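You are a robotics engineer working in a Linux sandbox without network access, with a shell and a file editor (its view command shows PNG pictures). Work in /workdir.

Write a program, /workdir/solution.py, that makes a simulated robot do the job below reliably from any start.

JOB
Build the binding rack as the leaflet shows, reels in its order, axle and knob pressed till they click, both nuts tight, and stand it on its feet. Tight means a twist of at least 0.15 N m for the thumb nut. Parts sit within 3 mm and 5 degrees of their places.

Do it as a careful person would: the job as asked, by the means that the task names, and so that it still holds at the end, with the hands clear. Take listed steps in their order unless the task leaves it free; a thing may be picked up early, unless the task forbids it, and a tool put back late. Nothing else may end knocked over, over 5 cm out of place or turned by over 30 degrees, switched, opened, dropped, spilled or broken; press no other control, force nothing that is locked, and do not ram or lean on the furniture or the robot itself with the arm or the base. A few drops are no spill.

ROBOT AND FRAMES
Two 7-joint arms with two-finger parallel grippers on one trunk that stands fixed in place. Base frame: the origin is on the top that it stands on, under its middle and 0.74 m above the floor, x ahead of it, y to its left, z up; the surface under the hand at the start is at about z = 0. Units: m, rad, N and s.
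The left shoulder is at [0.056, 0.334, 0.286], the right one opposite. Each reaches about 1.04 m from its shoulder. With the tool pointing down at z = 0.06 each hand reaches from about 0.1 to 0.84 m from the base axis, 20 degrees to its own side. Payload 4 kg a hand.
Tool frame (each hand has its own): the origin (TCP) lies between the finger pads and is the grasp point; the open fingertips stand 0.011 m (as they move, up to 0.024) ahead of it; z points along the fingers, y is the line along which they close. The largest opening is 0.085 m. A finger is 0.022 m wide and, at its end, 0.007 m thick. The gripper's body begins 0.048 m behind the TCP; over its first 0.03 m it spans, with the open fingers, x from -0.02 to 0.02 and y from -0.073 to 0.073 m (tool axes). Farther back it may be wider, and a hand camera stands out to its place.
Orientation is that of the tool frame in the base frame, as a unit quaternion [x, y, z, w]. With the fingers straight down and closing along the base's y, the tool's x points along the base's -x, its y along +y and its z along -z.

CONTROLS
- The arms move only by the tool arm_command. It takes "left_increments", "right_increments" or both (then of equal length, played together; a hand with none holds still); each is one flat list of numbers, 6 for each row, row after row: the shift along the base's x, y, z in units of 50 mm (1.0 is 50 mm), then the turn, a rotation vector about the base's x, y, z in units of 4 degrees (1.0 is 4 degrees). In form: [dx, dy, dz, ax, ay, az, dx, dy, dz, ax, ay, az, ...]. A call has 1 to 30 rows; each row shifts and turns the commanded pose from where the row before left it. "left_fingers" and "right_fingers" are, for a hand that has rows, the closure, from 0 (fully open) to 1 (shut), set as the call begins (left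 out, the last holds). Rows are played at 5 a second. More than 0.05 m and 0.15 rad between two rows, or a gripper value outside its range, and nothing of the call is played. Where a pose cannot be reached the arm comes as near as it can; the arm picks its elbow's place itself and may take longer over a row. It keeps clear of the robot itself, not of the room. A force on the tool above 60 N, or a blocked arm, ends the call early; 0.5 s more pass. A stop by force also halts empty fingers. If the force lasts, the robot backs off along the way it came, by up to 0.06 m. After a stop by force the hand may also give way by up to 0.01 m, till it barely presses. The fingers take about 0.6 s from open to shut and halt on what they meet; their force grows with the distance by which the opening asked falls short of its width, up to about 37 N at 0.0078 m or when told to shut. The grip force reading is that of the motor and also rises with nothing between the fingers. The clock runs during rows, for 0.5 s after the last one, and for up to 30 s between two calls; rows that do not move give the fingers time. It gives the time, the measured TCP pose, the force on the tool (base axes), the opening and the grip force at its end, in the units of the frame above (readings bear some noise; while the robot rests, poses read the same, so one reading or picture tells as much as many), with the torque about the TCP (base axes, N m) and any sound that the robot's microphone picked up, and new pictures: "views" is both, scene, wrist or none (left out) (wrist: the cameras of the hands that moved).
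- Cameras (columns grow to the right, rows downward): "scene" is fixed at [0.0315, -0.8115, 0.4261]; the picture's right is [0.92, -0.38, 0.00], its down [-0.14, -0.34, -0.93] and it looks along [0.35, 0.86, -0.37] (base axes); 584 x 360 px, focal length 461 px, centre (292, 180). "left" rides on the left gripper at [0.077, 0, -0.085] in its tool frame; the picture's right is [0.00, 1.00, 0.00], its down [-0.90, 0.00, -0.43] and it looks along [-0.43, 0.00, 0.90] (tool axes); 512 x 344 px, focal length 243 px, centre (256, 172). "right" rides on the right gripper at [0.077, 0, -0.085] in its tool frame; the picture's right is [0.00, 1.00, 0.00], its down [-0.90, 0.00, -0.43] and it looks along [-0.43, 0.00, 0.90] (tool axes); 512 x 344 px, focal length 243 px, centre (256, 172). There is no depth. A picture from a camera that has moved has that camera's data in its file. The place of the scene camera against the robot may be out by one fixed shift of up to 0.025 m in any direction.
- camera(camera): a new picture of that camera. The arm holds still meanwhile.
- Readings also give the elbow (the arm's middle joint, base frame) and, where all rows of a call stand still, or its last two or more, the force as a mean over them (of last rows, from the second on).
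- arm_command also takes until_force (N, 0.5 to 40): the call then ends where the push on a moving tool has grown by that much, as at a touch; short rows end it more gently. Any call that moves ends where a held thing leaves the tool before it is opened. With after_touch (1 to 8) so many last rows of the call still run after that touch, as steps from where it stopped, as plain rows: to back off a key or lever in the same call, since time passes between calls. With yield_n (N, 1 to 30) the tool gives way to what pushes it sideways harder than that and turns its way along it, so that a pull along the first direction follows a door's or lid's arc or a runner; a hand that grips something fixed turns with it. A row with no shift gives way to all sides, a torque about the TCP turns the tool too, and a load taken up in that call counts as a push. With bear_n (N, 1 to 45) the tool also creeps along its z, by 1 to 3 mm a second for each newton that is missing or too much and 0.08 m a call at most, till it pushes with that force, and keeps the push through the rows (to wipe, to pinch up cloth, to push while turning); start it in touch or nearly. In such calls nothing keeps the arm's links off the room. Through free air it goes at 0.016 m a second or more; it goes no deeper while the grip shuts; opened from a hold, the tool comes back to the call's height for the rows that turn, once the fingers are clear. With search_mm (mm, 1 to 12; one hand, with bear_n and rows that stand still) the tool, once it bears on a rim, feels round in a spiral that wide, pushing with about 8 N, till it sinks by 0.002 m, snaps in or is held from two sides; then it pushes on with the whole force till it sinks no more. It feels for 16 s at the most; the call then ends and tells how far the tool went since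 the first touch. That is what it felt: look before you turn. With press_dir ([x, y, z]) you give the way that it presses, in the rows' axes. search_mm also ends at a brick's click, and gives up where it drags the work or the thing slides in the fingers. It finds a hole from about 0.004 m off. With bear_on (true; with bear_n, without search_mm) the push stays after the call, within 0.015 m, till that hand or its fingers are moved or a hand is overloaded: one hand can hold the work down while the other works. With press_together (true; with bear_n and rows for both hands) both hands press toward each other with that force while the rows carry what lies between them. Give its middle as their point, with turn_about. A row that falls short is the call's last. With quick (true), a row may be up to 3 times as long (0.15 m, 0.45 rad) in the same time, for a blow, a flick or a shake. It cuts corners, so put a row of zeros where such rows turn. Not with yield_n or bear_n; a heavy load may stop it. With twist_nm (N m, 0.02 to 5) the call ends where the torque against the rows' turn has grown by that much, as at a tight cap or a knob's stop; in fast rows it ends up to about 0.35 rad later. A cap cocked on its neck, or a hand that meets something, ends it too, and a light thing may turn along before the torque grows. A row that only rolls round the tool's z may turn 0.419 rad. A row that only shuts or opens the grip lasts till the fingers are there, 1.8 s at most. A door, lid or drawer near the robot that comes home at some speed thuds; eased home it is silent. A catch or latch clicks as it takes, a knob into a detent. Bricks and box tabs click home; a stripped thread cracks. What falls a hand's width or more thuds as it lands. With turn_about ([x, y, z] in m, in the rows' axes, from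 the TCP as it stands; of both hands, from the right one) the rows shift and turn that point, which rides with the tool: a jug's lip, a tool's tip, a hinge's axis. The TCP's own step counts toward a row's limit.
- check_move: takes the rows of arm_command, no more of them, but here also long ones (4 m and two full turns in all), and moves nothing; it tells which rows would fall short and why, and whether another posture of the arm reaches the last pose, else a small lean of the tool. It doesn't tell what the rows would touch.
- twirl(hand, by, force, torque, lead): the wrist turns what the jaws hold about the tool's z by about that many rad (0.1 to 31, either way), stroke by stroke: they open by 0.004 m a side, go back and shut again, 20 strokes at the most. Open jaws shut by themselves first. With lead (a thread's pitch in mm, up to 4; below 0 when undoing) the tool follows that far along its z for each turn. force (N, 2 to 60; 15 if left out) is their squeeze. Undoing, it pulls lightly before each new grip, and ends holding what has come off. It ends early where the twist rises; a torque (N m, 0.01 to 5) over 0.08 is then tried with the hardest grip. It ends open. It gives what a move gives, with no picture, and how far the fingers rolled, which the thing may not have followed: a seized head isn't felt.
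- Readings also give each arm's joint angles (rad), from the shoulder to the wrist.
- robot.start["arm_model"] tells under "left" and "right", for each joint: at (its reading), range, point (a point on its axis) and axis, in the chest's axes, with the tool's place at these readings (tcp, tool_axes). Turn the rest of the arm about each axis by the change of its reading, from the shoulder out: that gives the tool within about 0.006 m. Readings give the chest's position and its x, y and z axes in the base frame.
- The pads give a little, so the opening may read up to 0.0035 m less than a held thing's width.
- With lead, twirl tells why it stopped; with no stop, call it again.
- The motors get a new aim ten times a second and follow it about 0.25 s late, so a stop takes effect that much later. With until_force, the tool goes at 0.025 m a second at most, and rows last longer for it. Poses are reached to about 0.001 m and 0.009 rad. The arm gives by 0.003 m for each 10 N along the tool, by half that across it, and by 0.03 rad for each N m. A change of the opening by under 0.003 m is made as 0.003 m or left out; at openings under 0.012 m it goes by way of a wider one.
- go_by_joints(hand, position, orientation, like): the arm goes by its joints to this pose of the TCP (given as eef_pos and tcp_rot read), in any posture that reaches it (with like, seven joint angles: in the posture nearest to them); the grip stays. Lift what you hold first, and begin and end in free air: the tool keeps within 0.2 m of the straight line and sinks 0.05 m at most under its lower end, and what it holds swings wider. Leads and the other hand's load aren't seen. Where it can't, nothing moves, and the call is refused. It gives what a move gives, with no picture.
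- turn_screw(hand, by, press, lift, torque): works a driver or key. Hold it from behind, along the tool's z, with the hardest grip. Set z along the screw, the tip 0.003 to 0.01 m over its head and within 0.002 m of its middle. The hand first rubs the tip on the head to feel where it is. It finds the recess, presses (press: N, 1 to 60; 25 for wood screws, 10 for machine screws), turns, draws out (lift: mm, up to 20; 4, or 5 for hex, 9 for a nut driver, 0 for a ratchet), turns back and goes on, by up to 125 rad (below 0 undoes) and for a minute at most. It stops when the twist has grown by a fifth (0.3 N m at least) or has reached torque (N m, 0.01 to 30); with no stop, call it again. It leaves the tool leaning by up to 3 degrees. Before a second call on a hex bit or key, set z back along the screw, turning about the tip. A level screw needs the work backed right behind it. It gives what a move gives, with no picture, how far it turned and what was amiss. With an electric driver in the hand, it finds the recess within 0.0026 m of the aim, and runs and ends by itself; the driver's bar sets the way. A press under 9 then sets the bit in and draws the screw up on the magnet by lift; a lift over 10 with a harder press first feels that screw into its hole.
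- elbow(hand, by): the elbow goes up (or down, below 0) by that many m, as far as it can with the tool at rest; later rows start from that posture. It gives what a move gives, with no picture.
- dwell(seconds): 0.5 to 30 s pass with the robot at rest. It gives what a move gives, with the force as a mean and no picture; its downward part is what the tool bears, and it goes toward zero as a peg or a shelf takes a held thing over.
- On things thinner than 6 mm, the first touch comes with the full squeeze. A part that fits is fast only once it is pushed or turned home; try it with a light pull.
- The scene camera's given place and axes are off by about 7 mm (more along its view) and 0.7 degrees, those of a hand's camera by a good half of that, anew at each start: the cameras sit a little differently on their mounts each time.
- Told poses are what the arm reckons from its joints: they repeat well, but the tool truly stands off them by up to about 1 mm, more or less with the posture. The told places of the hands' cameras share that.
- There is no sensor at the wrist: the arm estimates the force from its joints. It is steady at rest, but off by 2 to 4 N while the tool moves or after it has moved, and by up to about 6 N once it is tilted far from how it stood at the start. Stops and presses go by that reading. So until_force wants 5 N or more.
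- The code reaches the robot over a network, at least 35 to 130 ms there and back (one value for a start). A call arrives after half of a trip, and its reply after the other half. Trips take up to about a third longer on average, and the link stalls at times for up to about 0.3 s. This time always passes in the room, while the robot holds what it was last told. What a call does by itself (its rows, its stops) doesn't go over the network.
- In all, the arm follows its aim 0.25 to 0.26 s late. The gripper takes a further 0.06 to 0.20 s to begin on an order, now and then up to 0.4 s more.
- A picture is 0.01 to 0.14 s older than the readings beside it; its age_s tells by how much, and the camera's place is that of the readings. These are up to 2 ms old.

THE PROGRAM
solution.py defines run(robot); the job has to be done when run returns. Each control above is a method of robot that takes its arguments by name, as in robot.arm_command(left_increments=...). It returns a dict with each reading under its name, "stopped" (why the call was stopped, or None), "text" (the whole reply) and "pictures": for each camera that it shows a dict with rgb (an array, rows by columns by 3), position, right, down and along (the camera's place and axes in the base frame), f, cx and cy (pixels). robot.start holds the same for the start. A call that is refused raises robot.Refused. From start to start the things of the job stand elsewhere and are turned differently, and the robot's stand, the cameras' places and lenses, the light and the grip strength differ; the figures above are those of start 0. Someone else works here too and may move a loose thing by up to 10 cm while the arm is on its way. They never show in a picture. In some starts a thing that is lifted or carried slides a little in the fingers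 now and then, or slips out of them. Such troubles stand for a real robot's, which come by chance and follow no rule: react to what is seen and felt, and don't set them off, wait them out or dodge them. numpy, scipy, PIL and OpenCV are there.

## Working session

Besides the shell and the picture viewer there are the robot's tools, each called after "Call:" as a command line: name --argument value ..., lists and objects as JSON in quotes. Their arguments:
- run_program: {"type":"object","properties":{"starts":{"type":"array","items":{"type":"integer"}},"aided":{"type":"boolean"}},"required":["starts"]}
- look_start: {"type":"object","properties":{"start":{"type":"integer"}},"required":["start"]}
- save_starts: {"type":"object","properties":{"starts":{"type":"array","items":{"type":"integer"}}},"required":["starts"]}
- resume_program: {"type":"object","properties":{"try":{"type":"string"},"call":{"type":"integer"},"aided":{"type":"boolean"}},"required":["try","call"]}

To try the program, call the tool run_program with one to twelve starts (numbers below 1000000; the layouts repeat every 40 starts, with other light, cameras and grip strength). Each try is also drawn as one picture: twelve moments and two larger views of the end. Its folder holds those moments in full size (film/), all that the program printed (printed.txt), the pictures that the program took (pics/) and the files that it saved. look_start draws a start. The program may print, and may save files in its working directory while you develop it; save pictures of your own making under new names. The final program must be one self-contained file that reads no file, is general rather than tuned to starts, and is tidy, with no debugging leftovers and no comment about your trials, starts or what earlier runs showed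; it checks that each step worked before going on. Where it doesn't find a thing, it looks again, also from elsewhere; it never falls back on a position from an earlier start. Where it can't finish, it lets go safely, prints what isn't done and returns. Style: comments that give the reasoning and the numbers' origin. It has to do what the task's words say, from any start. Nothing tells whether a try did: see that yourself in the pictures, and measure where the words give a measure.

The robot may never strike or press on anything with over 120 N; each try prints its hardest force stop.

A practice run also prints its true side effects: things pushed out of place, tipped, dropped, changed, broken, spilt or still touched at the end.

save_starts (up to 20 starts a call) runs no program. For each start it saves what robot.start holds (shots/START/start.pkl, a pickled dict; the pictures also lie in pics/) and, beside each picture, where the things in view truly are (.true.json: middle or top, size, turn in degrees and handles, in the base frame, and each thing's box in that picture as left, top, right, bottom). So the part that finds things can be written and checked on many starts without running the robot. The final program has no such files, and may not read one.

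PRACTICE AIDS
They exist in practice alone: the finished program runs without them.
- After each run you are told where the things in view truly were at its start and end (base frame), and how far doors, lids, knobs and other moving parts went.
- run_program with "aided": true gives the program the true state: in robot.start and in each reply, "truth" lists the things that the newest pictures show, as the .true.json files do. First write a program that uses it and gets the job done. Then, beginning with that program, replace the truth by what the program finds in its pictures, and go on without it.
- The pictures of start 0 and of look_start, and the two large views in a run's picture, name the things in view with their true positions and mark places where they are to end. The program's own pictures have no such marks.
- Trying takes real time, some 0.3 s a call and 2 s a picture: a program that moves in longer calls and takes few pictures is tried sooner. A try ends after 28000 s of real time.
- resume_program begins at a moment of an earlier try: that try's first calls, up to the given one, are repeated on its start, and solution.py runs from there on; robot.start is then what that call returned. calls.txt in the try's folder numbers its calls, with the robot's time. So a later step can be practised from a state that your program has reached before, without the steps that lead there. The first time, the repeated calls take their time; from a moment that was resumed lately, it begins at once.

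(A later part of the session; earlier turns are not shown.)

```bash
cd /workdir && cat src/a_head.py src/b_arm.py src/c_things.py
```

```text
"""Build the binding rack that the leaflet shows, and stand it on its feet.

The rack is built lying on its fixed cheek, with the axle and both rods upright, so that
every part goes on from above. The hands' cameras find the parts; each part is measured
again before it is taken and, in the fingers, before it is put on. Spacers, reels and
sleeves are carried all the way down to their seats by a hand that leans clear of the
shaft. The controller does not know the room, so postures and paths are planned here.

Units are m, rad and N, in the robot's base frame, unless a name or comment says degrees.
"""
import contextlib
import functools
import itertools

import cv2
import numpy as np
from scipy.spatial import cKDTree
from scipy.spatial.transform import Rotation

# ------------------------------------------------------------------ the kit, as measured
# A cheek is a T: a foot bar with a round-ended stem. Its own frame has the origin under
# the axle hole, x along the bar, y up the stem and z through the board.
BOARD = 0.014
BAR_HALF, BAR_TOP, FOOT = 0.072, -0.056, -0.092
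STEM_HALF, STEM_TOP = 0.022, 0.026
RODS = np.array([[-0.052, -0.074, 0.0], [0.052, -0.074, 0.0]])
ROD_R, AXLE_R = 0.003, 0.005
TIP_Z = 0.215                    # where the rods and the seated axle end
AXLE_LENGTH, AXLE_STUB, COLLAR_R, COLLAR_H = 0.213, 0.012, 0.009, 0.003
# Outer radius, height and bore radius of the turned parts.
TURNED = {'reel': (0.028, 0.030, 0.006), 'spacer': (0.0115, 0.010, 0.006),
          'sleeve': (0.009, 0.087, 0.0038), 'nut': (0.013, 0.013, 0.003),
          'knob': (0.013, 0.020, 0.0), 'axle': (AXLE_R, AXLE_LENGTH, 0.0),
          'rod': (ROD_R, TIP_Z, 0.0)}
# Radius by which their lower and upper rims are rounded.
ROUNDINGS = {'reel': (0.001, 0.001), 'spacer': (0.0005, 0.0005), 'nut': (0.0008, 0.0008), 'knob': (0.0003, 0.0045)}
# The holder is a board with a socket for the axle and four pegs for the sleeves, along x.
HOLDER_HALF, HOLDER_H, PEG_TOP = (0.1275, 0.030), 0.016, 0.040
SOCKET_X, PEG_XS = -0.100, (-0.047, 0.003, 0.053, 0.103)
# The leaflet is an A3 sheet on a stand; the bench stands in a corner of the room.
LEAFLET_W, LEAFLET_H, LEAFLET_SLOPE = 0.420, 0.297, np.radians(60)
BENCH_DEPTH, BENCH_WIDTH = 0.79, 1.17
# Where its view from above shows the four reels, from the fixed cheek to the knob.
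LEAFLET_REELS = [(0.088 + 0.0193 * k, 0.044, 0) for k in range(4)]
# Hue (degrees) of each reel against the grey bench.
REEL_HUES = {'red': 0, 'yellow': 43, 'teal': 175, 'purple': 270}

HANDS = ('left', 'right')
X, Y, Z = np.eye(3)


class Trouble(Exception):
    """A step did not work out; the message says what was seen or felt."""


class NoRoom(Trouble):
    """Nothing can be moved to give the hands more room at these things."""

    def __init__(self, things):
        super().__init__(f'the hands cannot get at the {things[0].name} as they need to')
        self.things = things


# ------------------------------------------------------------------------------ geometry
def unit(v):
    v = np.asarray(v, float)
    return v / np.maximum(np.linalg.norm(v, axis=-1, keepdims=True), 1e-12)


def turn(axis, angle):
    """Rotation matrices about one axis, for one angle or an array of them."""
    angle = np.asarray(angle, float)[..., None, None]
    x, y, z = axis
    k = np.array([[0, -z, y], [z, 0, -x], [-y, x, 0]], float)
    return np.eye(3) + np.sin(angle) * k + (1 - np.cos(angle)) * (k @ k)


def from_rotvec(v):
    return Rotation.from_rotvec(v).as_matrix()


def to_rotvec(R):
    return Rotation.from_matrix(R).as_rotvec()


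def swing(a, b):
    """The smallest rotation that takes direction a to direction b."""
    axis = np.cross(unit(a), unit(b))
    return from_rotvec(unit(axis) * np.arctan2(np.linalg.norm(axis), unit(a) @ unit(b)))


def wrap(angle):
    return (angle + np.pi) % (2 * np.pi) - np.pi


def heading(v):
    return float(np.arctan2(v[1], v[0]))


def level(angle):
    """The level unit vector with this heading."""
    return np.array([np.cos(angle), np.sin(angle), 0.0])


def flat(v):
    return np.array([v[0], v[1], 0.0])


class Pose:
    """A place p and axes R (as columns). a @ b is pose b, given in a, seen from outside a."""

    def __init__(self, p=(0, 0, 0), R=None):
        self.p = np.array(p, float)
        self.R = np.eye(3) if R is None else np.array(R, float)

    def __matmul__(self, other):
        return Pose(self.at(other.p), self.R @ other.R)

    def inverse(self):
        return Pose(-self.R.T @ self.p, self.R.T)

    def at(self, local):
        return np.asarray(local, float) @ self.R.T + self.p

    def local(self, point):
        return (np.asarray(point, float) - self.p) @ self.R

    def moved(self, shift):
        return Pose(self.p + shift, self.R)

    def raised(self, dz):
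        return self.moved(dz * Z)

    def toward(self, other, share):
        return Pose(self.p + share * (other.p - self.p),
                    from_rotvec(share * to_rotvec(other.R @ self.R.T)) @ self.R)

    def distance(self, other):
        """Shift and turn between two poses."""
        return np.linalg.norm(other.p - self.p), np.linalg.norm(to_rotvec(other.R @ self.R.T))

    @property
    def yaw(self):
        return heading(self.R[:, 0])


def lying(point, yaw=0.0):
    return Pose(point, turn(Z, yaw))


def tool_axes(side, lean=0.0):
    """Fingers down, camera on the given heading, the hand leaning over to the camera's side."""
    return turn(Z, side) @ turn(Y, lean) @ np.diag([1.0, -1.0, -1.0])


def line(a, b, spacing):
    a, b = np.asarray(a, float), np.asarray(b, float)
    return np.linspace(a, b, max(2, int(np.ceil(np.linalg.norm(b - a) / spacing)) + 1))


def balls(points, radius):
    """Obstacles are sets of spheres: rows of x, y, z and radius."""
    points = np.asarray(points, float).reshape(-1, 3)
    return np.column_stack([points, np.broadcast_to(radius, len(points))])


def cores(spheres):
    """Spheres bulge out of what they stand for; shrunk like this they lie just within it."""
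    return spheres * (1, 1, 1, 0.55)


def slab_balls(x0, x1, y0, y1, height):
    """Spheres that fill a board lying on z = 0; they bulge out of it by about 2 mm."""
    r = height / 2
    xs = line([x0 + r], [x1 - r], 1.6 * r)[:, 0]
    ys = line([y0 + r], [y1 - r], 1.6 * r)[:, 0]
    return balls([(x, y, r) for x in xs for y in ys], r + 0.002)


# ------------------------------------------------------------------- the robot's own body
FULL_OPENING = 0.085
FINGER_HALF = 0.011
CAMERA_AT = np.array([0.077, 0.0, -0.085])
CAMERA_ALONG = unit([-0.43, 0.0, 0.90])


def finger_reach(opening):
    """How far the fingertips stand ahead of the TCP.

    Each finger swings on a 57 mm link; this gives the stated 11 mm open and 24 mm shut.
    """
    return -0.032 + np.sqrt(0.0568 ** 2 - (opening / 2 - 0.0054) ** 2)


def box(x0, x1, y0, y1, z0, z1, pose=None):
    """A box as its middle's pose and half sizes."""
    low, high = np.minimum([x0, y0, z0], [x1, y1, z1]), np.maximum([x0, y0, z0], [x1, y1, z1])
    return (pose or Pose()) @ Pose((low + high) / 2), (high - low) / 2


def box_corners(pose, half):
    return pose.at(np.array(list(itertools.product((-1, 1), repeat=3))) * half)


def hand_boxes(opening):
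    """The hand in the tool frame, measured in the other hand's pictures; fingers first."""
    tip, gap = finger_reach(opening), opening / 2
    wide = 0.064 + 0.13 * opening
    fingers = [box(-FINGER_HALF, FINGER_HALF, s * gap, s * (gap + 0.014), tip - 0.038, tip)
               for s in (-1, 1)]
    knuckles = [box(-0.019, 0.019, s * (gap + 0.002), s * (gap + 0.033), tip - 0.062, tip - 0.038)
                for s in (-1, 1)]
    return fingers + knuckles + [
        box(-0.020, 0.020, -wide, wide, -0.098, tip - 0.062),     # palm and linkage
        box(-0.038, 0.038, -0.038, 0.038, -0.170, -0.098),        # motor housing
        box(-0.053, -0.027, -0.018, 0.018, -0.116, -0.079),       # box opposite the camera
        box(0.035, 0.092, -0.022, 0.022, -0.122, -0.080),         # camera and its strut
        box(0.092, 0.100, -0.022, 0.022, -0.110, -0.090),
        box(0.030, 0.082, -0.047, 0.047, -0.165, -0.133)]         # wrist module


# The camera mast between the arms: its foot, the bracket on it and the pole leaning back.
MAST = np.vstack([
    balls([0.028 * level(a) + z * Z for a in np.arange(8) * np.pi / 4 for z in (0.02, 0.05)], 0.024),
    balls([(x, y, 0.088) for x in np.linspace(-0.075, 0.05, 8) for y in (-0.018, 0.018)], 0.019),
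    balls(line([0, 0, 0.1], [-0.2, 0, 0.73], 0.025), 0.026),
    balls(line([-0.2, 0, 0.73], [-0.17, 0, 0.9], 0.05), 0.07)])


class Arm:
    """Kinematics of one arm. All methods take arrays of postures or poses."""

    # Spheres along the links, as (from joint, to joint, share of the way, radius).
    LINKS = np.array([(1, 3, s, 0.052) for s in np.linspace(0.3, 0.85, 6)] + [(1, 3, 1, 0.062)]
                     + [(3, 5, s, 0.048) for s in np.linspace(0.15, 0.85, 6)] + [(3, 5, 1, 0.054)]
                     + [(5, 6, s, 0.043) for s in np.linspace(0.25, 0.85, 4)])
    # The controller swings the elbow by itself as a rolling joint passes about 2.5 rad.
    # Short of that, and of the other joints' ends, it moves the joints as little as it can.
    LOW = np.array([-2.75, -2.1, -2.5, 0.2, -2.5, -1.97, -2.5])
    HIGH = np.array([2.75, 2.1, 2.5, 2.47, 2.5, 1.97, 2.5])

    def __init__(self, start, hand):
        model = start['arm_model'][hand]
        chest = Pose(start['chest position'], np.array(start['chest axes']).T)
        self.points = chest.at(model['point'])
        self.axes = unit(np.array(model['axis']) @ chest.R.T)
        self.tool = Pose(chest.at(model['tcp']),
                         Rotation.from_matrix(chest.R @ np.array(model['tool_axes']).T).as_matrix())
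        # Restate the model for the upright arm, where all readings are zero.
        self.points, self.axes, p, R = self.forward(-np.array(model['at']))
        self.tool = Pose(p, R)
        self.signs = np.sign([self.axes[i, 1 if i % 2 else 2] for i in range(7)])
        self.shoulder = np.append(self.points[0, :2], self.points[1, 2])
        self.upper, self.fore, self.hand = np.diff(np.append(self.points[[1, 3, 5], 2], p[2]))
        self.column = np.vstack([balls(line(flat(self.shoulder), self.shoulder, 0.025), 0.051),
                                 balls(self.shoulder, 0.068)])

    def forward(self, q):
        """Joint places, joint axes and the tool's p and R."""
        q = np.asarray(q, float)
        R = np.broadcast_to(np.eye(3), q.shape[:-1] + (3, 3))
        shift = np.zeros(q.shape[:-1] + (3,))
        points, axes = [], []
        for i in range(7):
            points.append(R @ self.points[i] + shift)
            axes.append(R @ self.axes[i])
            R = R @ turn(self.axes[i], q[..., i])
            shift = points[-1] - R @ self.points[i]
        return np.stack(points, -2), np.stack(axes, -2), R @ self.tool.p + shift, R @ self.tool.R

    def follow(self, q, p, R, rounds=3):
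        """The postures nearest to q with the tool at p, R, and whether they get there."""
        for step in range(rounds + 1):
            points, axes, p_now, R_now = self.forward(q)
            error = np.hstack([p - p_now, to_rotvec(R @ R_now.transpose(0, 2, 1))])
            if step == rounds:
                return q, np.abs(error).max(1) < 0.001
            J = np.concatenate([np.cross(axes, p_now[:, None] - points), axes], axis=2)
            change = J @ np.linalg.solve(J.transpose(0, 2, 1) @ J + 1e-5 * np.eye(6), error[..., None])
            q = q + np.clip(change[..., 0], -0.4, 0.4)

    def inverse(self, p, R, swivel, wrist):
        """Postures with the elbow swung by swivel from its top, for a wrist bend of sign wrist.

        The closed form for a ball shoulder and wrist is off by the links' 12 mm side
        steps, which follow() then takes out.
        """
        def roll_bend_roll(M, sign):
            return np.stack([np.arctan2(sign * M[:, 1, 2], sign * M[:, 0, 2]),
                             sign * np.arccos(np.clip(M[:, 2, 2], -1, 1)),
                             np.arctan2(sign * M[:, 2, 1], -sign * M[:, 2, 0])], 1)

        reach = p - R[:, :, 2] * self.hand - self.shoulder
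        along = unit(reach)
        span = np.clip(np.linalg.norm(reach, axis=1), 0.15, self.upper + self.fore - 1e-4)
        bend = np.arccos((span ** 2 - self.upper ** 2 - self.fore ** 2) / (2 * self.upper * self.fore))
        ahead = (self.upper ** 2 - self.fore ** 2 + span ** 2) / (2 * span)
        up = unit(Z - along * along[:, 2:])
        out = np.cos(swivel)[:, None] * up + np.sin(swivel)[:, None] * np.cross(up, along)
        link = unit(along * ahead[:, None] + out * np.sqrt(self.upper ** 2 - ahead ** 2)[:, None])
        hinge = unit(np.cross(link, along)) * self.signs[3]
        upper = np.stack([np.cross(hinge, link), hinge, link], 2)
        a, b = roll_bend_roll(upper, 1), roll_bend_roll(upper, -1)
        shoulder = np.where(((a ** 2).sum(1) <= (b ** 2).sum(1))[:, None], a, b)
        fore = upper @ turn(Y, bend * self.signs[3])
        rest = roll_bend_roll(fore.transpose(0, 2, 1) @ R @ self.tool.R.T, wrist)
        q = np.column_stack([shoulder, bend * self.signs[3], rest]) * self.signs
        return self.follow(q, p, R, rounds=4)

    def within(self, q):
        return ((q > self.LOW) & (q < self.HIGH)).all(-1)

    @staticmethod
    def strain(q):
        """A cost for nearness to the joints' ends, a straight elbow and a straight wrist."""
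        q = np.abs(q)
        return ((np.maximum(q[..., [0, 2, 4, 6]] - 1.9, 0) ** 2).sum(-1) * 2
                + np.maximum(q[..., 3] - 2.3, 0) * 3 + np.maximum(0.6 - q[..., 3], 0) * 3
                + np.maximum(q[..., 5] - 1.8, 0) * 3 + np.maximum(0.45 - q[..., 5], 0) * 4)

    def link_balls(self, joints):
        """Middles of the LINKS spheres, from the joint places."""
        a, b = (joints[..., self.LINKS[:, k].astype(int), :] for k in (0, 1))
        return a + (b - a) * self.LINKS[:, 2:3]

    def body(self, q, opening):
        """The whole arm as an obstacle for the other one."""
        joints, _, p, R = self.forward(q)
        wide = 0.03 + opening / 4
        hand = [((0, 0, -0.12), 0.055), ((0.07, 0, -0.10), 0.04), ((0.05, 0.025, -0.15), 0.04),
                ((0.05, -0.025, -0.15), 0.04), ((0, wide, -0.06), 0.04), ((0, -wide, -0.06), 0.04),
                ((0, opening / 2, 0), 0.03), ((0, -opening / 2, 0), 0.03)]
        return np.vstack([self.column, balls(self.link_balls(joints), self.LINKS[:, 3]),
                          balls(Pose(p, R).at([c for c, _ in hand]), [r for _, r in hand])])


class Room:
    """What one arm has to keep clear of, and with what in its hand.

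    Clearances are what is left beyond a margin: 3 mm for the hand, whose place is known
    to about 1 mm, 15 mm for the links, and 12 mm more toward the robot itself, where the
    controller would step in. A load has none, since it may lie close by its neighbours.
< truncated lines 343-408 >
...rray(list(itertools.product(
            np.flatnonzero(clear > 0), np.radians([0, -12, 12, -25, 25, -45, 45]), (1, -1))))
        if not len(tries):
            return []
        index, swivel = tries[:, 0].astype(int), tries[:, 1]
        q, good = self.arm.inverse(p[index, 0], R[index, 0], swivel, tries[:, 2])
        first, strain, links = q.copy(), np.zeros(len(q)), np.full(len(q), self.FAR)
        alive = np.flatnonzero(good & self.arm.within(q))
        for step in range(steps):
            if not len(alive):
                return []
            new, good = self.arm.follow(q[alive], p[index[alive], step], R[index[alive], step], 2)
            good &= self.arm.within(new) & (np.abs(new - q[alive]).max(1) < 0.45)
            q[alive] = new
            strain[alive] = np.maximum(strain[alive], self.arm.strain(new))
            if step % 2 == 0 or step == steps - 1:
                links[alive] = np.minimum(links[alive], self.link_clearance(self.arm.forward(new)[0]))
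            alive = alive[good & (links[alive] > 0)]
        cost = (np.array([c for c, _ in options])[index] + strain + 0.4 * np.abs(swivel)
                + 80 * np.maximum(0.015 - clear[index], 0) + 30 * np.maximum(0.035 - links, 0)
                + 0.15 * np.abs(first - q_now).max(1) + 0.03 * np.abs(first - q_now).sum(1))
        return [(cost[k], index[k], first[k], q[k]) for k in alive[np.argsort(cost[alive])]]

    def path(self, q0, q1, spare=0.015):
        """Postures that lead from q0 to q1 in straight joint moves, or None.

        The way keeps spare room beyond the margins, less only as near an end as is needed there.
        """
        ends = np.array([q0, q1])
        end_clear, end_p = self.clearance(ends), self.arm.forward(ends)[2]

        def free(a, b):
            q = np.linspace(a, b, 3 + int(np.abs(b - a).max() / 0.04))
            _, _, p, R = self.arm.forward(q)
            if (R[:, 2, 2] > -0.25).any():
                return False
            ramp = end_clear - 0.002 + 0.1 * np.linalg.norm(p[:, None] - end_p, axis=2)
            need = np.minimum(ramp.min(1), spare)
            return all((self.clearance(q[part]) >= need[part]).all()
                       for part in (slice(2, None, 5), slice(None)) if len(q[part]))

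        if free(q0, q1):
            return [q1]
        # Detours run through postures above the two ends and above places between them.
        rng = np.random.default_rng(0)
        share = np.r_[np.repeat([0.0, 1.0], 24), rng.uniform(0.1, 0.9, 72)][:, None]
        q = q0 + share * (q1 - q0)
        _, _, p, R = self.arm.forward(q)
        shift = rng.normal(0, 0.06, p.shape) * rng.uniform(0, 1.5, (len(p), 1))
        shift[:, 2] = rng.uniform(0.04, np.maximum(0.5 - p[:, 2], 0.1))
        upright = np.cross(R[:, :, 2], -Z) * rng.uniform(0, 1, (len(p), 1)) ** 2
        for part in np.linspace(0.2, 1, 5):
            q, good = self.arm.follow(q, p + part * shift, from_rotvec(part * upright) @ R)
        q = q[good & (np.abs(q) < self.arm.HIGH + 0.05).all(1)]
        q = q[self.clearance(q) > min(spare, end_clear.max())] if len(q) else q
        nodes = np.vstack([ends, q])
        length = np.linalg.norm(nodes[:, None] - nodes, axis=2) + 0.4
        length[0, 1] = length[1, 0] = np.inf
        checked = set()
        for _ in range(400):
            route = shortest_route(length)
            if route is None:
                break
            for a, b in zip(route, route[1:]):
                if (a, b) not in checked and not free(nodes[a], nodes[b]):
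                    length[a, b] = length[b, a] = np.inf
                    break
                checked.add((a, b))
            else:
                return list(nodes[route[1:]])
        return None


def shortest_route(length):
    """The shortest chain of nodes from 0 to 1 in a matrix of lengths, or None."""
    best, before = length[0].copy(), np.zeros(len(length), int)
    for _ in range(4):
        through = best[:, None] + length
        better = through.min(0) < best
        before[better], best[better] = through.argmin(0)[better], through.min(0)[better]
    if not np.isfinite(best[1]):
        return None
    route = [1]
    while route[0] != 0:
        route.insert(0, before[route[0]])
    return route


def sample_lines(chains):
    """p and R at most 15 mm and 0.12 rad apart along each chain of poses."""
    p = np.array([[pose.p for pose in chain] for chain in chains])
    R = np.array([[pose.R for pose in chain] for chain in chains])
    all_p, all_R = [p[:, 0]], [R[:, 0]]
    for k in range(p.shape[1] - 1):
        shift, spin = p[:, k + 1] - p[:, k], to_rotvec(R[:, k + 1] @ R[:, k].transpose(0, 2, 1))
        steps = max(np.linalg.norm(shift, axis=1).max() / 0.015, np.linalg.norm(spin, axis=1).max() / 0.12)
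        for share in np.linspace(0, 1, int(steps) + 2)[1:]:
            all_p.append(p[:, k] + share * shift)
            all_R.append(from_rotvec(share * spin) @ R[:, k])
    return np.stack(all_p, 1), np.stack(all_R, 1)


# ------------------------------------------------------------------ the things on the bench
def circle(radius, count, middle=(0, 0, 0)):
    """Points of a level circle, and their outward normals."""
    normals = np.array([level(a) for a in (np.arange(count) + 0.5) * 2 * np.pi / count])
    return middle + radius * normals, normals


def border(corners, spacing):
    """Points along a level, anticlockwise polygon, clear of its corners, and their normals."""
    points, normals = [], []
    for a, b in zip(corners, np.roll(corners, -1, axis=0)):
        count = max(1, int(np.linalg.norm(b - a) / spacing))
        points += [a + (b - a) * share for share in (np.arange(count) + 1) / (count + 1)]
        normals += [np.cross(unit(b - a), Z)] * count
    return np.array(points), np.array(normals)


def cylinder_outline(eye, radius, bottom, top, roundings=(0, 0)):
    """The silhouette of an upright cylinder: points, tangents and directions out of it."""
    rim, normals = circle(radius, 12 + int(radius / 0.001))
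    faces_eye = ((eye - rim) * normals).sum(1) > 0
    points, tangents, out = [], [], []
    for z, up, rounding in zip((bottom, top), (-1, 1), roundings):
        # It runs along a rim where just one of the two faces there shows.
        shows = faces_eye != (up * (eye[2] - z) > 0)
        tangents.append(np.cross(Z, normals[shows]))
        out.append(normals[shows] + up * Z)
        # On a rounded rim, it runs where the ray grazes the rounding.
        core = rim[shows] + z * Z - rounding * out[-1]
        grazed = unit(np.cross(tangents[-1], core - eye))
        points.append(core + rounding * grazed * np.sign((grazed * out[-1]).sum(1, keepdims=True)))
    if np.hypot(*eye[:2]) > 1.5 * radius:
        zs = line([bottom], [top], 0.005)[1:-1]
        for sign in (-1, 1):
            normal = level(heading(eye) + sign * np.arccos(radius / np.hypot(*eye[:2])))
            points.append(radius * normal + zs * Z)
            tangents.append(np.tile(Z, (len(zs), 1)))
            out.append(np.tile(normal, (len(zs), 1)))
    return np.vstack(points), np.vstack(tangents), np.vstack(out)


CHEEK_SHAPE = np.array(
    [(-STEM_HALF, BAR_TOP, 0), (-BAR_HALF, BAR_TOP, 0), (-BAR_HALF, FOOT, 0), (BAR_HALF, FOOT, 0),
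     (BAR_HALF, BAR_TOP, 0), (STEM_HALF, BAR_TOP, 0)]
    + [(STEM_HALF * np.cos(a), STEM_TOP * np.sin(a), 0) for a in np.linspace(0, np.pi, 13)])
HOLDER_SHAPE = np.array([(-1, -1, 0), (1, -1, 0), (1, 1, 0), (-1, 1, 0)]) * [*HOLDER_HALF, 0]
# The sheet's own frame (x to the right, y up the page) on its stand, which faces along -x.
SHEET = Pose((0, 0, 0.007), np.column_stack([-Y, turn(Y, -LEAFLET_SLOPE) @ X, turn(Y, -LEAFLET_SLOPE) @ Z]))
SHEET_SHAPE = np.array([(-0.5, 0, 0), (0.5, 0, 0), (0.5, 1, 0), (-0.5, 1, 0)]) * [LEAFLET_W, LEAFLET_H, 0]
BOARDS = {'frame': (CHEEK_SHAPE, BOARD), 'cheek': (CHEEK_SHAPE, BOARD), 'holder': (HOLDER_SHAPE, HOLDER_H)}
HOLES = {'frame': [(0 * Z, 0.0042)], 'cheek': [(0 * Z, 0.006)] + [(rod, 0.0038) for rod in RODS], 'holder': []}
AXLE_PIECES = [(COLLAR_R, AXLE_STUB, AXLE_STUB + COLLAR_H), (AXLE_R, AXLE_STUB + COLLAR_H, AXLE_LENGTH)]
HOLDER_SEATS = [('axle', Pose((SOCKET_X, 0, HOLDER_H - AXLE_STUB)))] + [
    ('sleeve', Pose((x, 0, HOLDER_H))) for x in PEG_XS]
SMALL_PARTS = {'spacer': 5, 'nut': 2, 'knob': 1}
ONE_WAY = ('axle', 'knob')       # the other turned parts go on with either end first


@functools.cache
def own_balls(kind):
    """Spheres that fill a thing, in its own frame."""
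    if kind == 'leaflet':
        # The sheet rises from its foot along x; its stand fills the room behind it.
        sheet = [SHEET.at((x, y, -0.010)) for y in np.linspace(0.008, LEAFLET_H - 0.008, 14)
                 for x in np.linspace(-1, 1, 19) * (LEAFLET_W / 2 - 0.01)]
        stand = [(x, y, z) for y in (-0.195, 0.195) for z in np.arange(0.015, 0.24, 0.028)
                 for x in np.arange(0.04 + z / np.tan(LEAFLET_SLOPE), 0.21, 0.028)]
        return balls(sheet + stand, 0.018)
    if kind == 'holder':
        (x, y), pegs = HOLDER_HALF, [(x, 0, z) for x in PEG_XS for z in np.arange(0.02, PEG_TOP, 0.006)]
        return np.vstack([slab_balls(-x, x, -y, y, HOLDER_H), balls(pegs, 0.004)])
    if kind in BOARDS:
        rods = [balls(line(rod + BOARD * Z, rod + (TIP_Z - 0.002) * Z, 0.006), ROD_R + 0.0005)
                for rod in RODS if kind == 'frame']
        return np.vstack([slab_balls(-BAR_HALF, BAR_HALF, FOOT, BAR_TOP, BOARD),
                          slab_balls(-STEM_HALF, STEM_HALF, BAR_TOP - 0.01, STEM_TOP, BOARD)] + rods)
    radius, height, _ = TURNED[kind]
    if height > 3 * radius:
        return balls(line(0.6 * radius * Z, (height - 0.6 * radius) * Z, radius), 1.08 * radius)
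    r = min(height / 2, 0.008)
    return np.vstack([balls(circle(radius - r, int(4 * radius / r), z * Z)[0], r + 0.001)
                      for z in np.unique([r, height / 2, height - r])]
                     + [balls(height / 2 * Z, min(radius, height / 2))])


class Thing:
    """A part, the holder or the leaflet. Its origin is on its underside, with z up.

    A thing that sits on another one rides with it: its seat is then its pose on that carrier.
    """

    def __init__(self, kind, pose, colour=None):
        self.kind, self.colour = kind, colour
        self.name = f'{colour} {kind}' if colour else kind
        self.carrier, self.seat, self.riders = None, pose, []
        self.lost = False            # it is not where the pose says
        self.askew = False           # it leans on something, or lies on top of it
        self.mishaps = 0             # how often it was held so badly that it had to be put down
        self.turned = 0.0            # how far a nut has been screwed on
        self.gripped = None          # the fingers' opening when they took it

    @property
    def pose(self):
        return self.carrier.pose @ self.seat if self.carrier else self.seat

    @pose.setter
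    def pose(self, pose):
        self.seat = self.carrier.pose.inverse() @ pose if self.carrier else pose

    def put_on(self, carrier, seat):
        """Make it a rider of a carrier, or (None) a loose thing again."""
        if self.carrier:
            self.carrier.riders.remove(self)
        if carrier:
            carrier.riders.append(self)
        self.carrier, self.seat = carrier, seat

    @property
    def height(self):
        return {**BOARDS, **TURNED, 'leaflet': (0, 0)}[self.kind][1]

    @property
    def middle(self):
        return self.pose.at((0, (FOOT + STEM_TOP) / 2 * (self.kind in ('frame', 'cheek')), self.height / 2))

    @property
    def fallen(self):
        return abs(self.pose.R[2, 2]) < 0.5

    def balls(self):
        own = own_balls(self.kind)
        return balls(self.pose.at(own[:, :3]), own[:, 3])

    def boxes(self, pose):
        """Boxes round it and its riders, for it standing at this pose."""
        if self.kind in BOARDS:
            top = TIP_Z if self.kind == 'frame' else BOARD
            own = [box(-BAR_HALF, BAR_HALF, FOOT, BAR_TOP, 0, BOARD, pose),
                   box(-STEM_HALF, STEM_HALF, BAR_TOP, STEM_TOP, 0, BOARD, pose)]
            own += [box(x - ROD_R, x + ROD_R, y - ROD_R, y + ROD_R, 0, top, pose) for x, y, _ in RODS]
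        else:
            # Two crossed boxes hug a round part better than one.
            r = TURNED[self.kind][0]
            own = [box(-r, r, -0.7 * r, 0.7 * r, 0, self.height, pose),
                   box(-0.7 * r, 0.7 * r, -r, r, 0, self.height, pose)]
        return own + [b for rider in self.riders for b in rider.boxes(pose @ rider.seat)]

    def outline(self, eye):
        """The edges that show from eye: points, tangents and directions out of the thing."""
        pose = self.pose
        eye = pose.local(eye)
        if self.kind == 'leaflet':
            points, out = border(SHEET_SHAPE, 0.01)
            points, tangents, out = SHEET.at(points), np.cross(Z, out) @ SHEET.R.T, out @ SHEET.R.T
        elif self.kind in BOARDS:
            # A board's sides lie in shade or in light, so only its top face has sure edges.
            points, out = border(BOARDS[self.kind][0], 0.005)
            for middle, radius in HOLES[self.kind] * (not self.riders and not self.carrier):
                rim, normals = circle(radius, 10, middle)
                points, out = np.vstack([points, rim]), np.vstack([out, -normals])
            points = points + self.height * Z * (eye[2] > 0)
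            tangents = np.cross(Z, out)
        else:
            pieces = AXLE_PIECES if self.kind == 'axle' else [
                (TURNED[self.kind][0], 0, self.height, ROUNDINGS.get(self.kind, (0, 0)))]
            points, tangents, out = map(np.vstack, zip(*(cylinder_outline(eye, *p) for p in pieces)))
            if self.kind == 'reel':
                # The tape is wound narrower than the flanges, so only their rims count.
                rims = tangents[:, 2] == 0
                points, tangents, out = points[rims], tangents[rims], out[rims]
            if self.kind == 'axle' and not self.fallen:
                # The shaft hides the far part of the collar. Its own sides, steel against
                # grey, are too vague to outvote the collar, so only their ends count.
                behind = (points @ flat(eye) < 0) & (np.abs(points @ level(heading(eye) + np.pi / 2)) < 0.007)
                up = points[:, 2] - AXLE_STUB - COLLAR_H
                keep = np.where(up > 0, (up < 0.03) | (points[:, 2] > AXLE_LENGTH - 0.015), ~behind)
                points, tangents, out = points[keep], tangents[keep], out[keep]
        return pose.at(points), tangents @ pose.R.T, out @ pose.R.T


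def spheres_of(things):
    return np.vstack([thing.balls() for thing in things] + [np.zeros((0, 4))])


@contextlib.contextmanager
def supposing(thing, pose):
    """Think of a thing as being somewhere else for a moment."""
    seat, thing.pose = thing.seat, pose
    try:
        yield
    finally:
        thing.seat = seat
```

```bash
cd /workdir && cat src/i_handle.py
```

```text
# ----------------------------------------------------------------------- taking and placing
# How far above a thing's underside the fingertips end. The axle is held so deep that the
# palm is right over its end, and can push it.
GRIP_LOW = {'spacer': 0.0018, 'reel': 0.005, 'sleeve': 0.060, 'nut': 0.003, 'knob': 0.005,
            'axle': 0.143, 'frame': 0.0025, 'cheek': 0.0025}
# Leans of the hand in degrees, first the usual ones. At 38 the wrist clears the shaft while
# the camera, underneath, still clears the bench. Below 0 the camera is on top.
USUAL_LEANS = {'axle': (0,), 'cheek': (0, 25, -25), 'nut': (0, 38), 'knob': (0, 38)}
MORE_LEANS = (48, 28, 18, 9, -12, -25, -40, -60)
SPARE_OPENING = 0.014
TOUCH = 7.0      # N; the force reading is off by up to 4 N while the arm moves


class Grip:
    """One way for the fingers to hold a thing: the tool's pose in the thing's own frame.

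    The upright through point runs through the middle of the pads' square ends.
    """

    def __init__(self, kind, lean, point=(0, 0, 0), side=0, width=None, low=None):
        self.lean, self.width = np.radians(lean), width or 2 * TURNED[kind][0]
        R = tool_axes(np.radians(side), self.lean)
        height = (low or GRIP_LOW[kind]) + FINGER_HALF * (np.cos(self.lean) + abs(np.sin(self.lean)))
        self.pose = Pose(point + height * Z - R[:, 2] * (finger_reach(self.width) - FINGER_HALF), R)
        self.opening = self.width + SPARE_OPENING


def grips(thing, leans):
    """Round parts are taken across; the cheek across its stem, or across one end of its bar."""
    if thing.kind == 'cheek':
        stem = [((0, -0.035, 0), side, 2 * STEM_HALF) for side in (90, -90)]
        bar = [((x, RODS[0, 1], 0), side, BAR_TOP - FOOT) for x in (-0.038, 0.038) for side in (0, 180)]
        return [Grip('cheek', lean, *place) for lean in leans for place in stem + bar]
    if not thing.fallen:
        return [Grip(thing.kind, lean) for lean in leans]
    # On a fallen part the pads' corners (16 mm from their middle) have to stay off the bench.
    # That leaves a flat ring little pad, unless they reach past its underside.
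    point = max(0, 0.0172 - TURNED[thing.kind][0]) * X
    low = {'spacer': -0.003, 'nut': -0.002, 'knob': 0.001, 'axle': 0.1}.get(thing.kind)
    return [Grip(thing.kind, lean, point, low=low) for lean in leans if lean > 30]


def rescue_grips(thing):
    """(cost, grip) for a part however it lies: the fingers close level, with little to spare."""
    if thing.kind == 'cheek':
        return [(abs(grip.lean), grip) for grip in grips(thing, (0, 25, -25, 45, -45))]
    (radius, height, _), axis = TURNED[thing.kind], thing.pose.R[:, 2]
    tilt, along, long = np.hypot(*axis[:2]), np.degrees(heading(axis)), height > 0.05
    # Within 20 degrees of upright it is taken from any side; as near to its edge, also by its faces.
    sides = [(side, 2 * radius) for side in (range(0, 360, 30) if tilt < 0.34 else (along, along + 180))]
    sides += [(along + side, height) for side in (90, -90) if tilt > 0.94 and not long]
    depth = radius if long and tilt > 0.5 else radius * tilt + height / 2 * abs(axis[2])
    found = []
    for (side, width), lean, shift in itertools.product(sides, (0, 30, -30, 50, -50), (0, 1, -1)):
        point = thing.middle + shift * (0.3 * height * axis if long else 0.005 * level(np.radians(side)))
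        grip = Grip(thing.kind, lean, point - depth * Z, side, width, max(0.002, depth - FINGER_HALF))
        grip.pose, grip.opening = thing.pose.inverse() @ grip.pose, width + 0.008
        found.append((0.5 * abs(grip.lean) + 0.3 * abs(shift), grip))
    return found


def approaches(at):
    """(cost, poses) that lead to a grip, through a pose to look from and one just over it.

    Under something, or close by it, a leaning hand can also come in at a slant.
    """
    near, nearer = at.raised(0.045), at.raised(0.012)
    return [(0, [near.moved(0.085 * Z + 0.05 * backward(at)), near, at]),
            (0.6, [nearer.moved(-0.12 * at.R[:, 2]), nearer, at])][:1 + (at.R[2, 2] > -0.9)]


def spins(kind):
    """The turns about its axis that leave a thing as it is."""
    return [lying(0 * Z, yaw) for yaw in np.radians(np.arange(0, 360, 15) if kind in TURNED else [0])]


def backward(tool):
    """The level part of the way from the fingers to the wrist."""
    return flat(-tool.R[:, 2])


class Place:
    """Where a part is to go: a seat on a carrier, or (None) a pose on the bench.

    rise is how far over that seat it meets the shaft or hole that it goes onto. It is
    there once it has come down to within slack of the seat.
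    """

    def __init__(self, carrier, seat, rise=0.0, slack=0.008):
        self.carrier, self.seat, self.rise, self.slack = carrier, seat, rise, slack

    @property
    def pose(self):
        return self.carrier.pose @ self.seat if self.carrier else self.seat


class Handler(Lookout):
    """Takes parts up and puts them down, looking before each touch."""

    def take_ways(self, hand, thing, grip):
        """Ways to a grip on a part, from any side that is as good as another."""
        alike = [thing.pose @ spin for spin in spins(thing.kind)]
        if thing.fallen:
            alike = [thing.pose] + [flipped(thing.pose, thing)] * (thing.kind not in ONE_WAY)
        options = [(cost, poses, grip) for pose in alike
                   for cost, poses in approaches(pose @ grip.pose)[:1 if thing.carrier else 2]]
        return self.ways(hand, options, opening=grip.opening, load=(thing, grip.pose.inverse()),
                         mate=thing.carrier, others=self.at_home(other(hand)))

    def put_ways(self, hand, thing, hold, opening, place):
        """Ways through a pose to look from, one over the place, and the place itself."""
        options = []
        for spin in spins(thing.kind):
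            at = place.pose @ spin @ hold.inverse()
            near = at.raised(place.rise + 0.018)
            # Fingers that do not close level would let a part roll off the lower one.
            options += [(cost + 5 * abs(at.R[2, 1]), [near.moved(0.02 * Z + back * backward(at)), near, at], None)
                        for cost, back in ((0, 0.12), (0.5, 0.03)) if at.R[2, 2] < -0.3]
        return self.ways(hand, options, opening=opening, load=(thing, hold), mate=place.carrier,
                         others=self.at_home(other(hand)))

    def leads_to(self, way):
        """Whether a path leads to the start of a way, with both arms setting out from home."""
        room = self.room(way.hand, way.tag.opening, others=self.at_home(other(way.hand)) + (0, 0, 0, 0.02))
        return room.path(self.homes[way.hand].q, way.q) is not None

    def plans(self, parts, place):
        """Yield (part, way to take it) for grips that also serve at the place, the best first."""
        for leans in (USUAL_LEANS.get(parts[0].kind, (38, 0)), MORE_LEANS):
            ranked, puts = [], {}
            for hand, part in itertools.product(HANDS, parts):
                for k, grip in enumerate(grips(part, leans)):
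                    key = hand, k, part.fallen
                    if key not in puts:
                        puts[key] = self.put_ways(hand, part, grip.pose.inverse(), grip.opening, place)
                    ranked += [(puts[key][0].cost + way.cost + abs(grip.lean) + part.fallen + 0.3 * rank, part, way)
                               for rank, way in enumerate(puts[key] and self.take_ways(hand, part, grip)[:3])]
            for _, part, way in sorted(ranked, key=lambda entry: entry[0])[:8]:
                if self.leads_to(way):
                    yield part, way

    def approach(self, way):
        """Bring an empty hand to the start of a way, with the other one out of the way; False if it cannot."""
        self.go_home(other(way.hand))
        self.set_opening(way.hand, way.tag.opening)
        if self.travel(way.hand, way.q):
            return True
        self.go_home(way.hand)
        return self.travel(way.hand, way.q)

    def fetch(self, plans):
        """Take a part by the first plan that the arm can follow; gives the hand, or None."""
        for part, way in plans:
            if self.approach(way):
                self.take(part, way)
                return way.hand
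        return None

    def take(self, thing, way):
        hand, grip, expected, middle = way.hand, way.tag, thing.pose, thing.middle
        self.way_out[hand] = grip.opening, way.poses[1].p[2], way.poses[0]
        for stage in (1, 2):
            self.measure(self.look(hand), thing)
            if np.linalg.norm(thing.middle - middle) > 0.012:
                raise Trouble(f'the {thing.name} has been moved')
            # A round part has a heading worth following only where it lies level.
            headed = thing.kind in BOARDS or thing.fallen and not thing.askew
            pose = thing.pose if headed else expected.moved(thing.middle - middle)
            _, near, at = (pose @ expected.inverse() @ planned for planned in way.poses)
            self.move(hand, near if stage == 1 else at.raised(0.012))
        if self.move(hand, at, step=0.004, touch=TOUCH + 3):
            thing.lost = True
            raise Trouble(f'the fingers met something at the {thing.name}')
        self.settle(hand, at)
        self.close_on(hand, thing, grip)
        thing.put_on(None, at @ grip.pose.inverse())
        thing.askew = False
        self.held[hand], self.hold[hand] = thing, self.pose(hand).inverse() @ thing.pose
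        self.withdraw(hand)

    def close_on(self, hand, thing, grip, opening=0):
        self.set_opening(hand, opening)
        thing.gripped = self.opening(hand)
        if not -0.004 < thing.gripped - grip.width < 0.003:
            # A nut that is a turn or more down its thread can only stray with the frame.
            (thing.carrier if thing.turned > 2 * np.pi else thing).lost = True
            raise Trouble(f'the fingers did not close on the {thing.name}')

    def tool_for(self, hand, target):
        """The tool's pose, nearest to how it stands, that has the held thing at a target."""
        thing = self.held[hand]
        R = swing(thing.pose.R[:, 2], target.R[:, 2]) @ thing.pose.R if thing.kind in TURNED else target.R
        return Pose(target.p, R) @ self.hold[hand].inverse()

    def bring(self, hand, place):
        """Carry the held part to where it can be lowered onto a place, and measure both."""
        thing = self.held[hand]
        opening = thing.gripped + SPARE_OPENING
        self.go_home(other(hand))
        for _ in range(3):
            hold, target = self.hold[hand], place.pose
            way = self.reach(self.put_ways(hand, thing, hold, opening, place))
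            if not way:
                raise Trouble(f'no free way leads to the place for the {thing.name}')
            view = self.look(hand)
            self.measure_hold(view, hand)
            if place.carrier:
                self.measure(view, place.carrier)
            # The way holds good for small changes only.
            changes = np.array([hold.distance(self.hold[hand]), target.distance(place.pose)])
            if (changes < (0.005, 0.06)).all():
                break
        self.way_out[hand] = opening, way.poses[1].p[2], way.poses[0]

    def lower(self, hand, place):
        """Lower the held part onto a place until it rests there, feeling for the way in."""
        self.bring(hand, place)
        thing, target = self.held[hand], place.pose
        at = self.tool_for(hand, target)
        self.move(hand, at.raised(place.rise + 0.018))
        if not self.move(hand, at.raised(place.rise + 0.005), step=0.005, touch=TOUCH):
            self.settle(hand, at.raised(place.rise + 0.005), self.hold[hand].p)
        for _ in range(6):
            down = thing.pose.p[2] - target.p[2] + place.slack + 0.002
            if not self.move(hand, self.pose(hand).raised(-down), step=0.005, touch=TOUCH):
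                break
            short = thing.pose.p[2] - target.p[2]
            if short < place.slack:
                return
            if not place.rise or short > place.rise + 0.01 or not self.feel_in(hand, short > place.rise - 0.006):
                break
        thing.mishaps += 1
        raise Trouble(f'the {thing.name} does not come to rest in its place')

    def feel_in(self, hand, on_top):
        """Hop the held part about on the rim that stopped it; tells whether it sank in.

        The doubt about the hole is a cloud of guesses. A miss discounts those near it, and
        the next hop aims where most are left. On top of a shaft, aims were off by 1.2 mm
        along the camera's heading and 0.6 mm across it, and a hole takes from 0.8 mm off.
        Farther down, at the shoulder under a rod's thread, there is less of both.
        """
        thing = self.held[hand]
        rim, yaw = thing.middle, thing.pose.yaw
        # The cheek's turn counts by how far it moves its holes.
        lever = RODS[1, 0] if thing.kind == 'cheek' else 0.0
        spread, catch = ((0.0016, 0.001, 0.013 * lever), 0.0008) if on_top else ((0.0007, 0.0007, 0.008 * lever), 0.0005)
        guesses = lying(0 * Z, self.pose(hand).yaw).at(np.random.default_rng(0).normal(size=(1500, 3)) * spread)
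        near, odds = np.linalg.norm(guesses[:, None] - guesses, axis=2) < catch, np.ones(len(guesses))
        for hop in range(24):
            here = flat(thing.middle - rim) + wrap(thing.pose.yaw - yaw) * lever * Z
            odds[np.linalg.norm(guesses - here, axis=1) < catch] *= 0.1
            change = guesses[(near @ odds).argmax()] - here
            spin = change[2] / lever * Z if lever else 0 * Z
            shift = flat(change) + np.cross(spin, self.pose(hand).p - thing.middle)
            # Aiming 2.5 mm under the rim presses on it with some 6 N.
            rows = np.outer([0.004 if hop else 0.0015, 0.002, 0, -0.004, -0.002, 0], [0, 0, 1, 0, 0, 0])
            rows[1] += [*shift, *spin]
            stopped = self.rows(hand, rows)
            self.check_hold(hand)
            if stopped or thing.middle[2] < rim[2] - 0.0014:
                return not stopped
        return False

    def let_go(self, hand, place):
        thing = self.held[hand]
        self.held[hand] = None
        thing.put_on(place.carrier, place.seat)
        self.heard.clear()
        self.withdraw(hand)
        if 'thud' in self.heard:
            thing.lost = True
            raise Trouble(f'the {thing.name} fell when it was let go')

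    def free_poses(self, thing):
        """Empty places for a thing in the part of the bench that is easy to work on, the best first."""
        others = np.vstack([self.fixtures, spheres_of(
            t for t in self.things if t is not thing and t.carrier is not thing and not t.lost)])
        others = others[others[:, 2] < TIP_Z + 0.05]
        yaws = np.radians(np.arange(0, 360, 45)) if thing.kind in BOARDS else [0]
        middle, own = flat(thing.pose.local(thing.middle)), own_balls(thing.kind)[::3]
        ranked = []
        for spot, yaw in itertools.product(plane_grid(np.arange(0.2, 0.5, 0.04),
                                                      np.arange(-0.3, 0.4, 0.05)).reshape(-1, 3), yaws):
            pose = lying(spot, yaw) @ Pose(-middle)
            apart = np.linalg.norm(pose.at(own[:, :3])[:, None, :2] - others[:, :2], axis=2)
            gap = min((apart - own[:, 3:] - others[:, 3]).min(), (self.corner - spot[:2]).min() - 0.1)
            if gap > 0.015:
                # Room round it counts most; the frame should not be moved far either.
                effort = np.dot(thing.pose.distance(pose), (1, 0.04)) * (thing.kind == 'frame')
                ranked.append((np.linalg.norm(spot - (0.33, 0.03, 0)) - 3 * min(gap, 0.09) + effort, pose))
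        poses = []
        for _, pose in sorted(ranked, key=lambda entry: entry[0]):
            if all(np.dot(pose.distance(better), (1, 0.1)) > 0.06 for better in poses):
                poses.append(pose)
        return poses

    def spare_place(self, hand, thing, hold, opening):
        """A place to be rid of a part that is held like this, or None.

        Sleeves and the axle go back into the holder, unless their hold is in doubt. On the
        bench a part is to stand, or else to lie; a few mm are left for fingertips under it.
        """
        holder, kind = self.all('holder')[0], thing.kind
        seats = [Place(holder, seat, AXLE_STUB if kind == 'axle' else PEG_TOP - HOLDER_H, 0.006)
                 for fits, seat in HOLDER_SEATS if fits == kind
                 and all(rider.seat.distance(seat)[0] > 0.01 for rider in holder.riders)]
        attitudes = [Pose()] * (kind != 'axle') + [flipped(Pose(), thing)] * (kind in TURNED and kind not in ONE_WAY)
        spots = self.free_poses(thing)[:8]
        places = [Place(None, spot.raised(0.004) @ attitude, slack=0.03) for spot in spots for attitude in attitudes]
        if kind in TURNED:
            places += [Place(None, lying(spot.p + 0.004 * Z, yaw) @ resting_poses(kind, True)[0], slack=0.03)
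                       for spot in spots for yaw in np.radians(np.arange(0, 360, 60))]
        return next((place for place in (seats + places if thing.mishaps < 2 else places + seats)
                     if self.put_ways(hand, thing, hold, opening, place)), None)

    def put_down(self, hand):
        """Get rid of the held part, and see how it comes to lie."""
        thing = self.held[hand]
        place = self.spare_place(hand, thing, self.hold[hand], thing.gripped + SPARE_OPENING)
        if not place:
            raise Trouble(f'there is no place to put the {thing.name} down')
        self.lower(hand, place)
        self.let_go(hand, place)
        if not place.carrier:
            self.find(thing)

    def rescue(self, thing):
        """Take a part out of an awkward spot by any grip at all, and put it in the open; False if none serves."""
        ways, choice = [], rescue_grips(thing)
        # After a mishap, chance makes for another grip.
        dice = np.random.default_rng(thing.mishaps).uniform(0, 0.2 * min(thing.mishaps, 4), len(choice))
        for hand, opening in itertools.product(HANDS, {grip.opening for _, grip in choice}):
            options = [(cost + luck + more, poses, grip) for (cost, grip), luck in zip(choice, dice)
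                       for more, poses in approaches(thing.pose @ grip.pose) if grip.opening == opening]
            ways += self.ways(hand, options, opening=opening, mate=thing, snug=True, others=self.at_home(other(hand)))
        for way in sorted(ways, key=lambda way: way.cost)[:12]:
            if self.leads_to(way) and self.spare_place(way.hand, thing, way.tag.pose.inverse(), way.tag.width + SPARE_OPENING):
                thing.mishaps += 2
                if self.fetch([(thing, way)]):
                    self.put_down(way.hand)
                    return True
        return False
```

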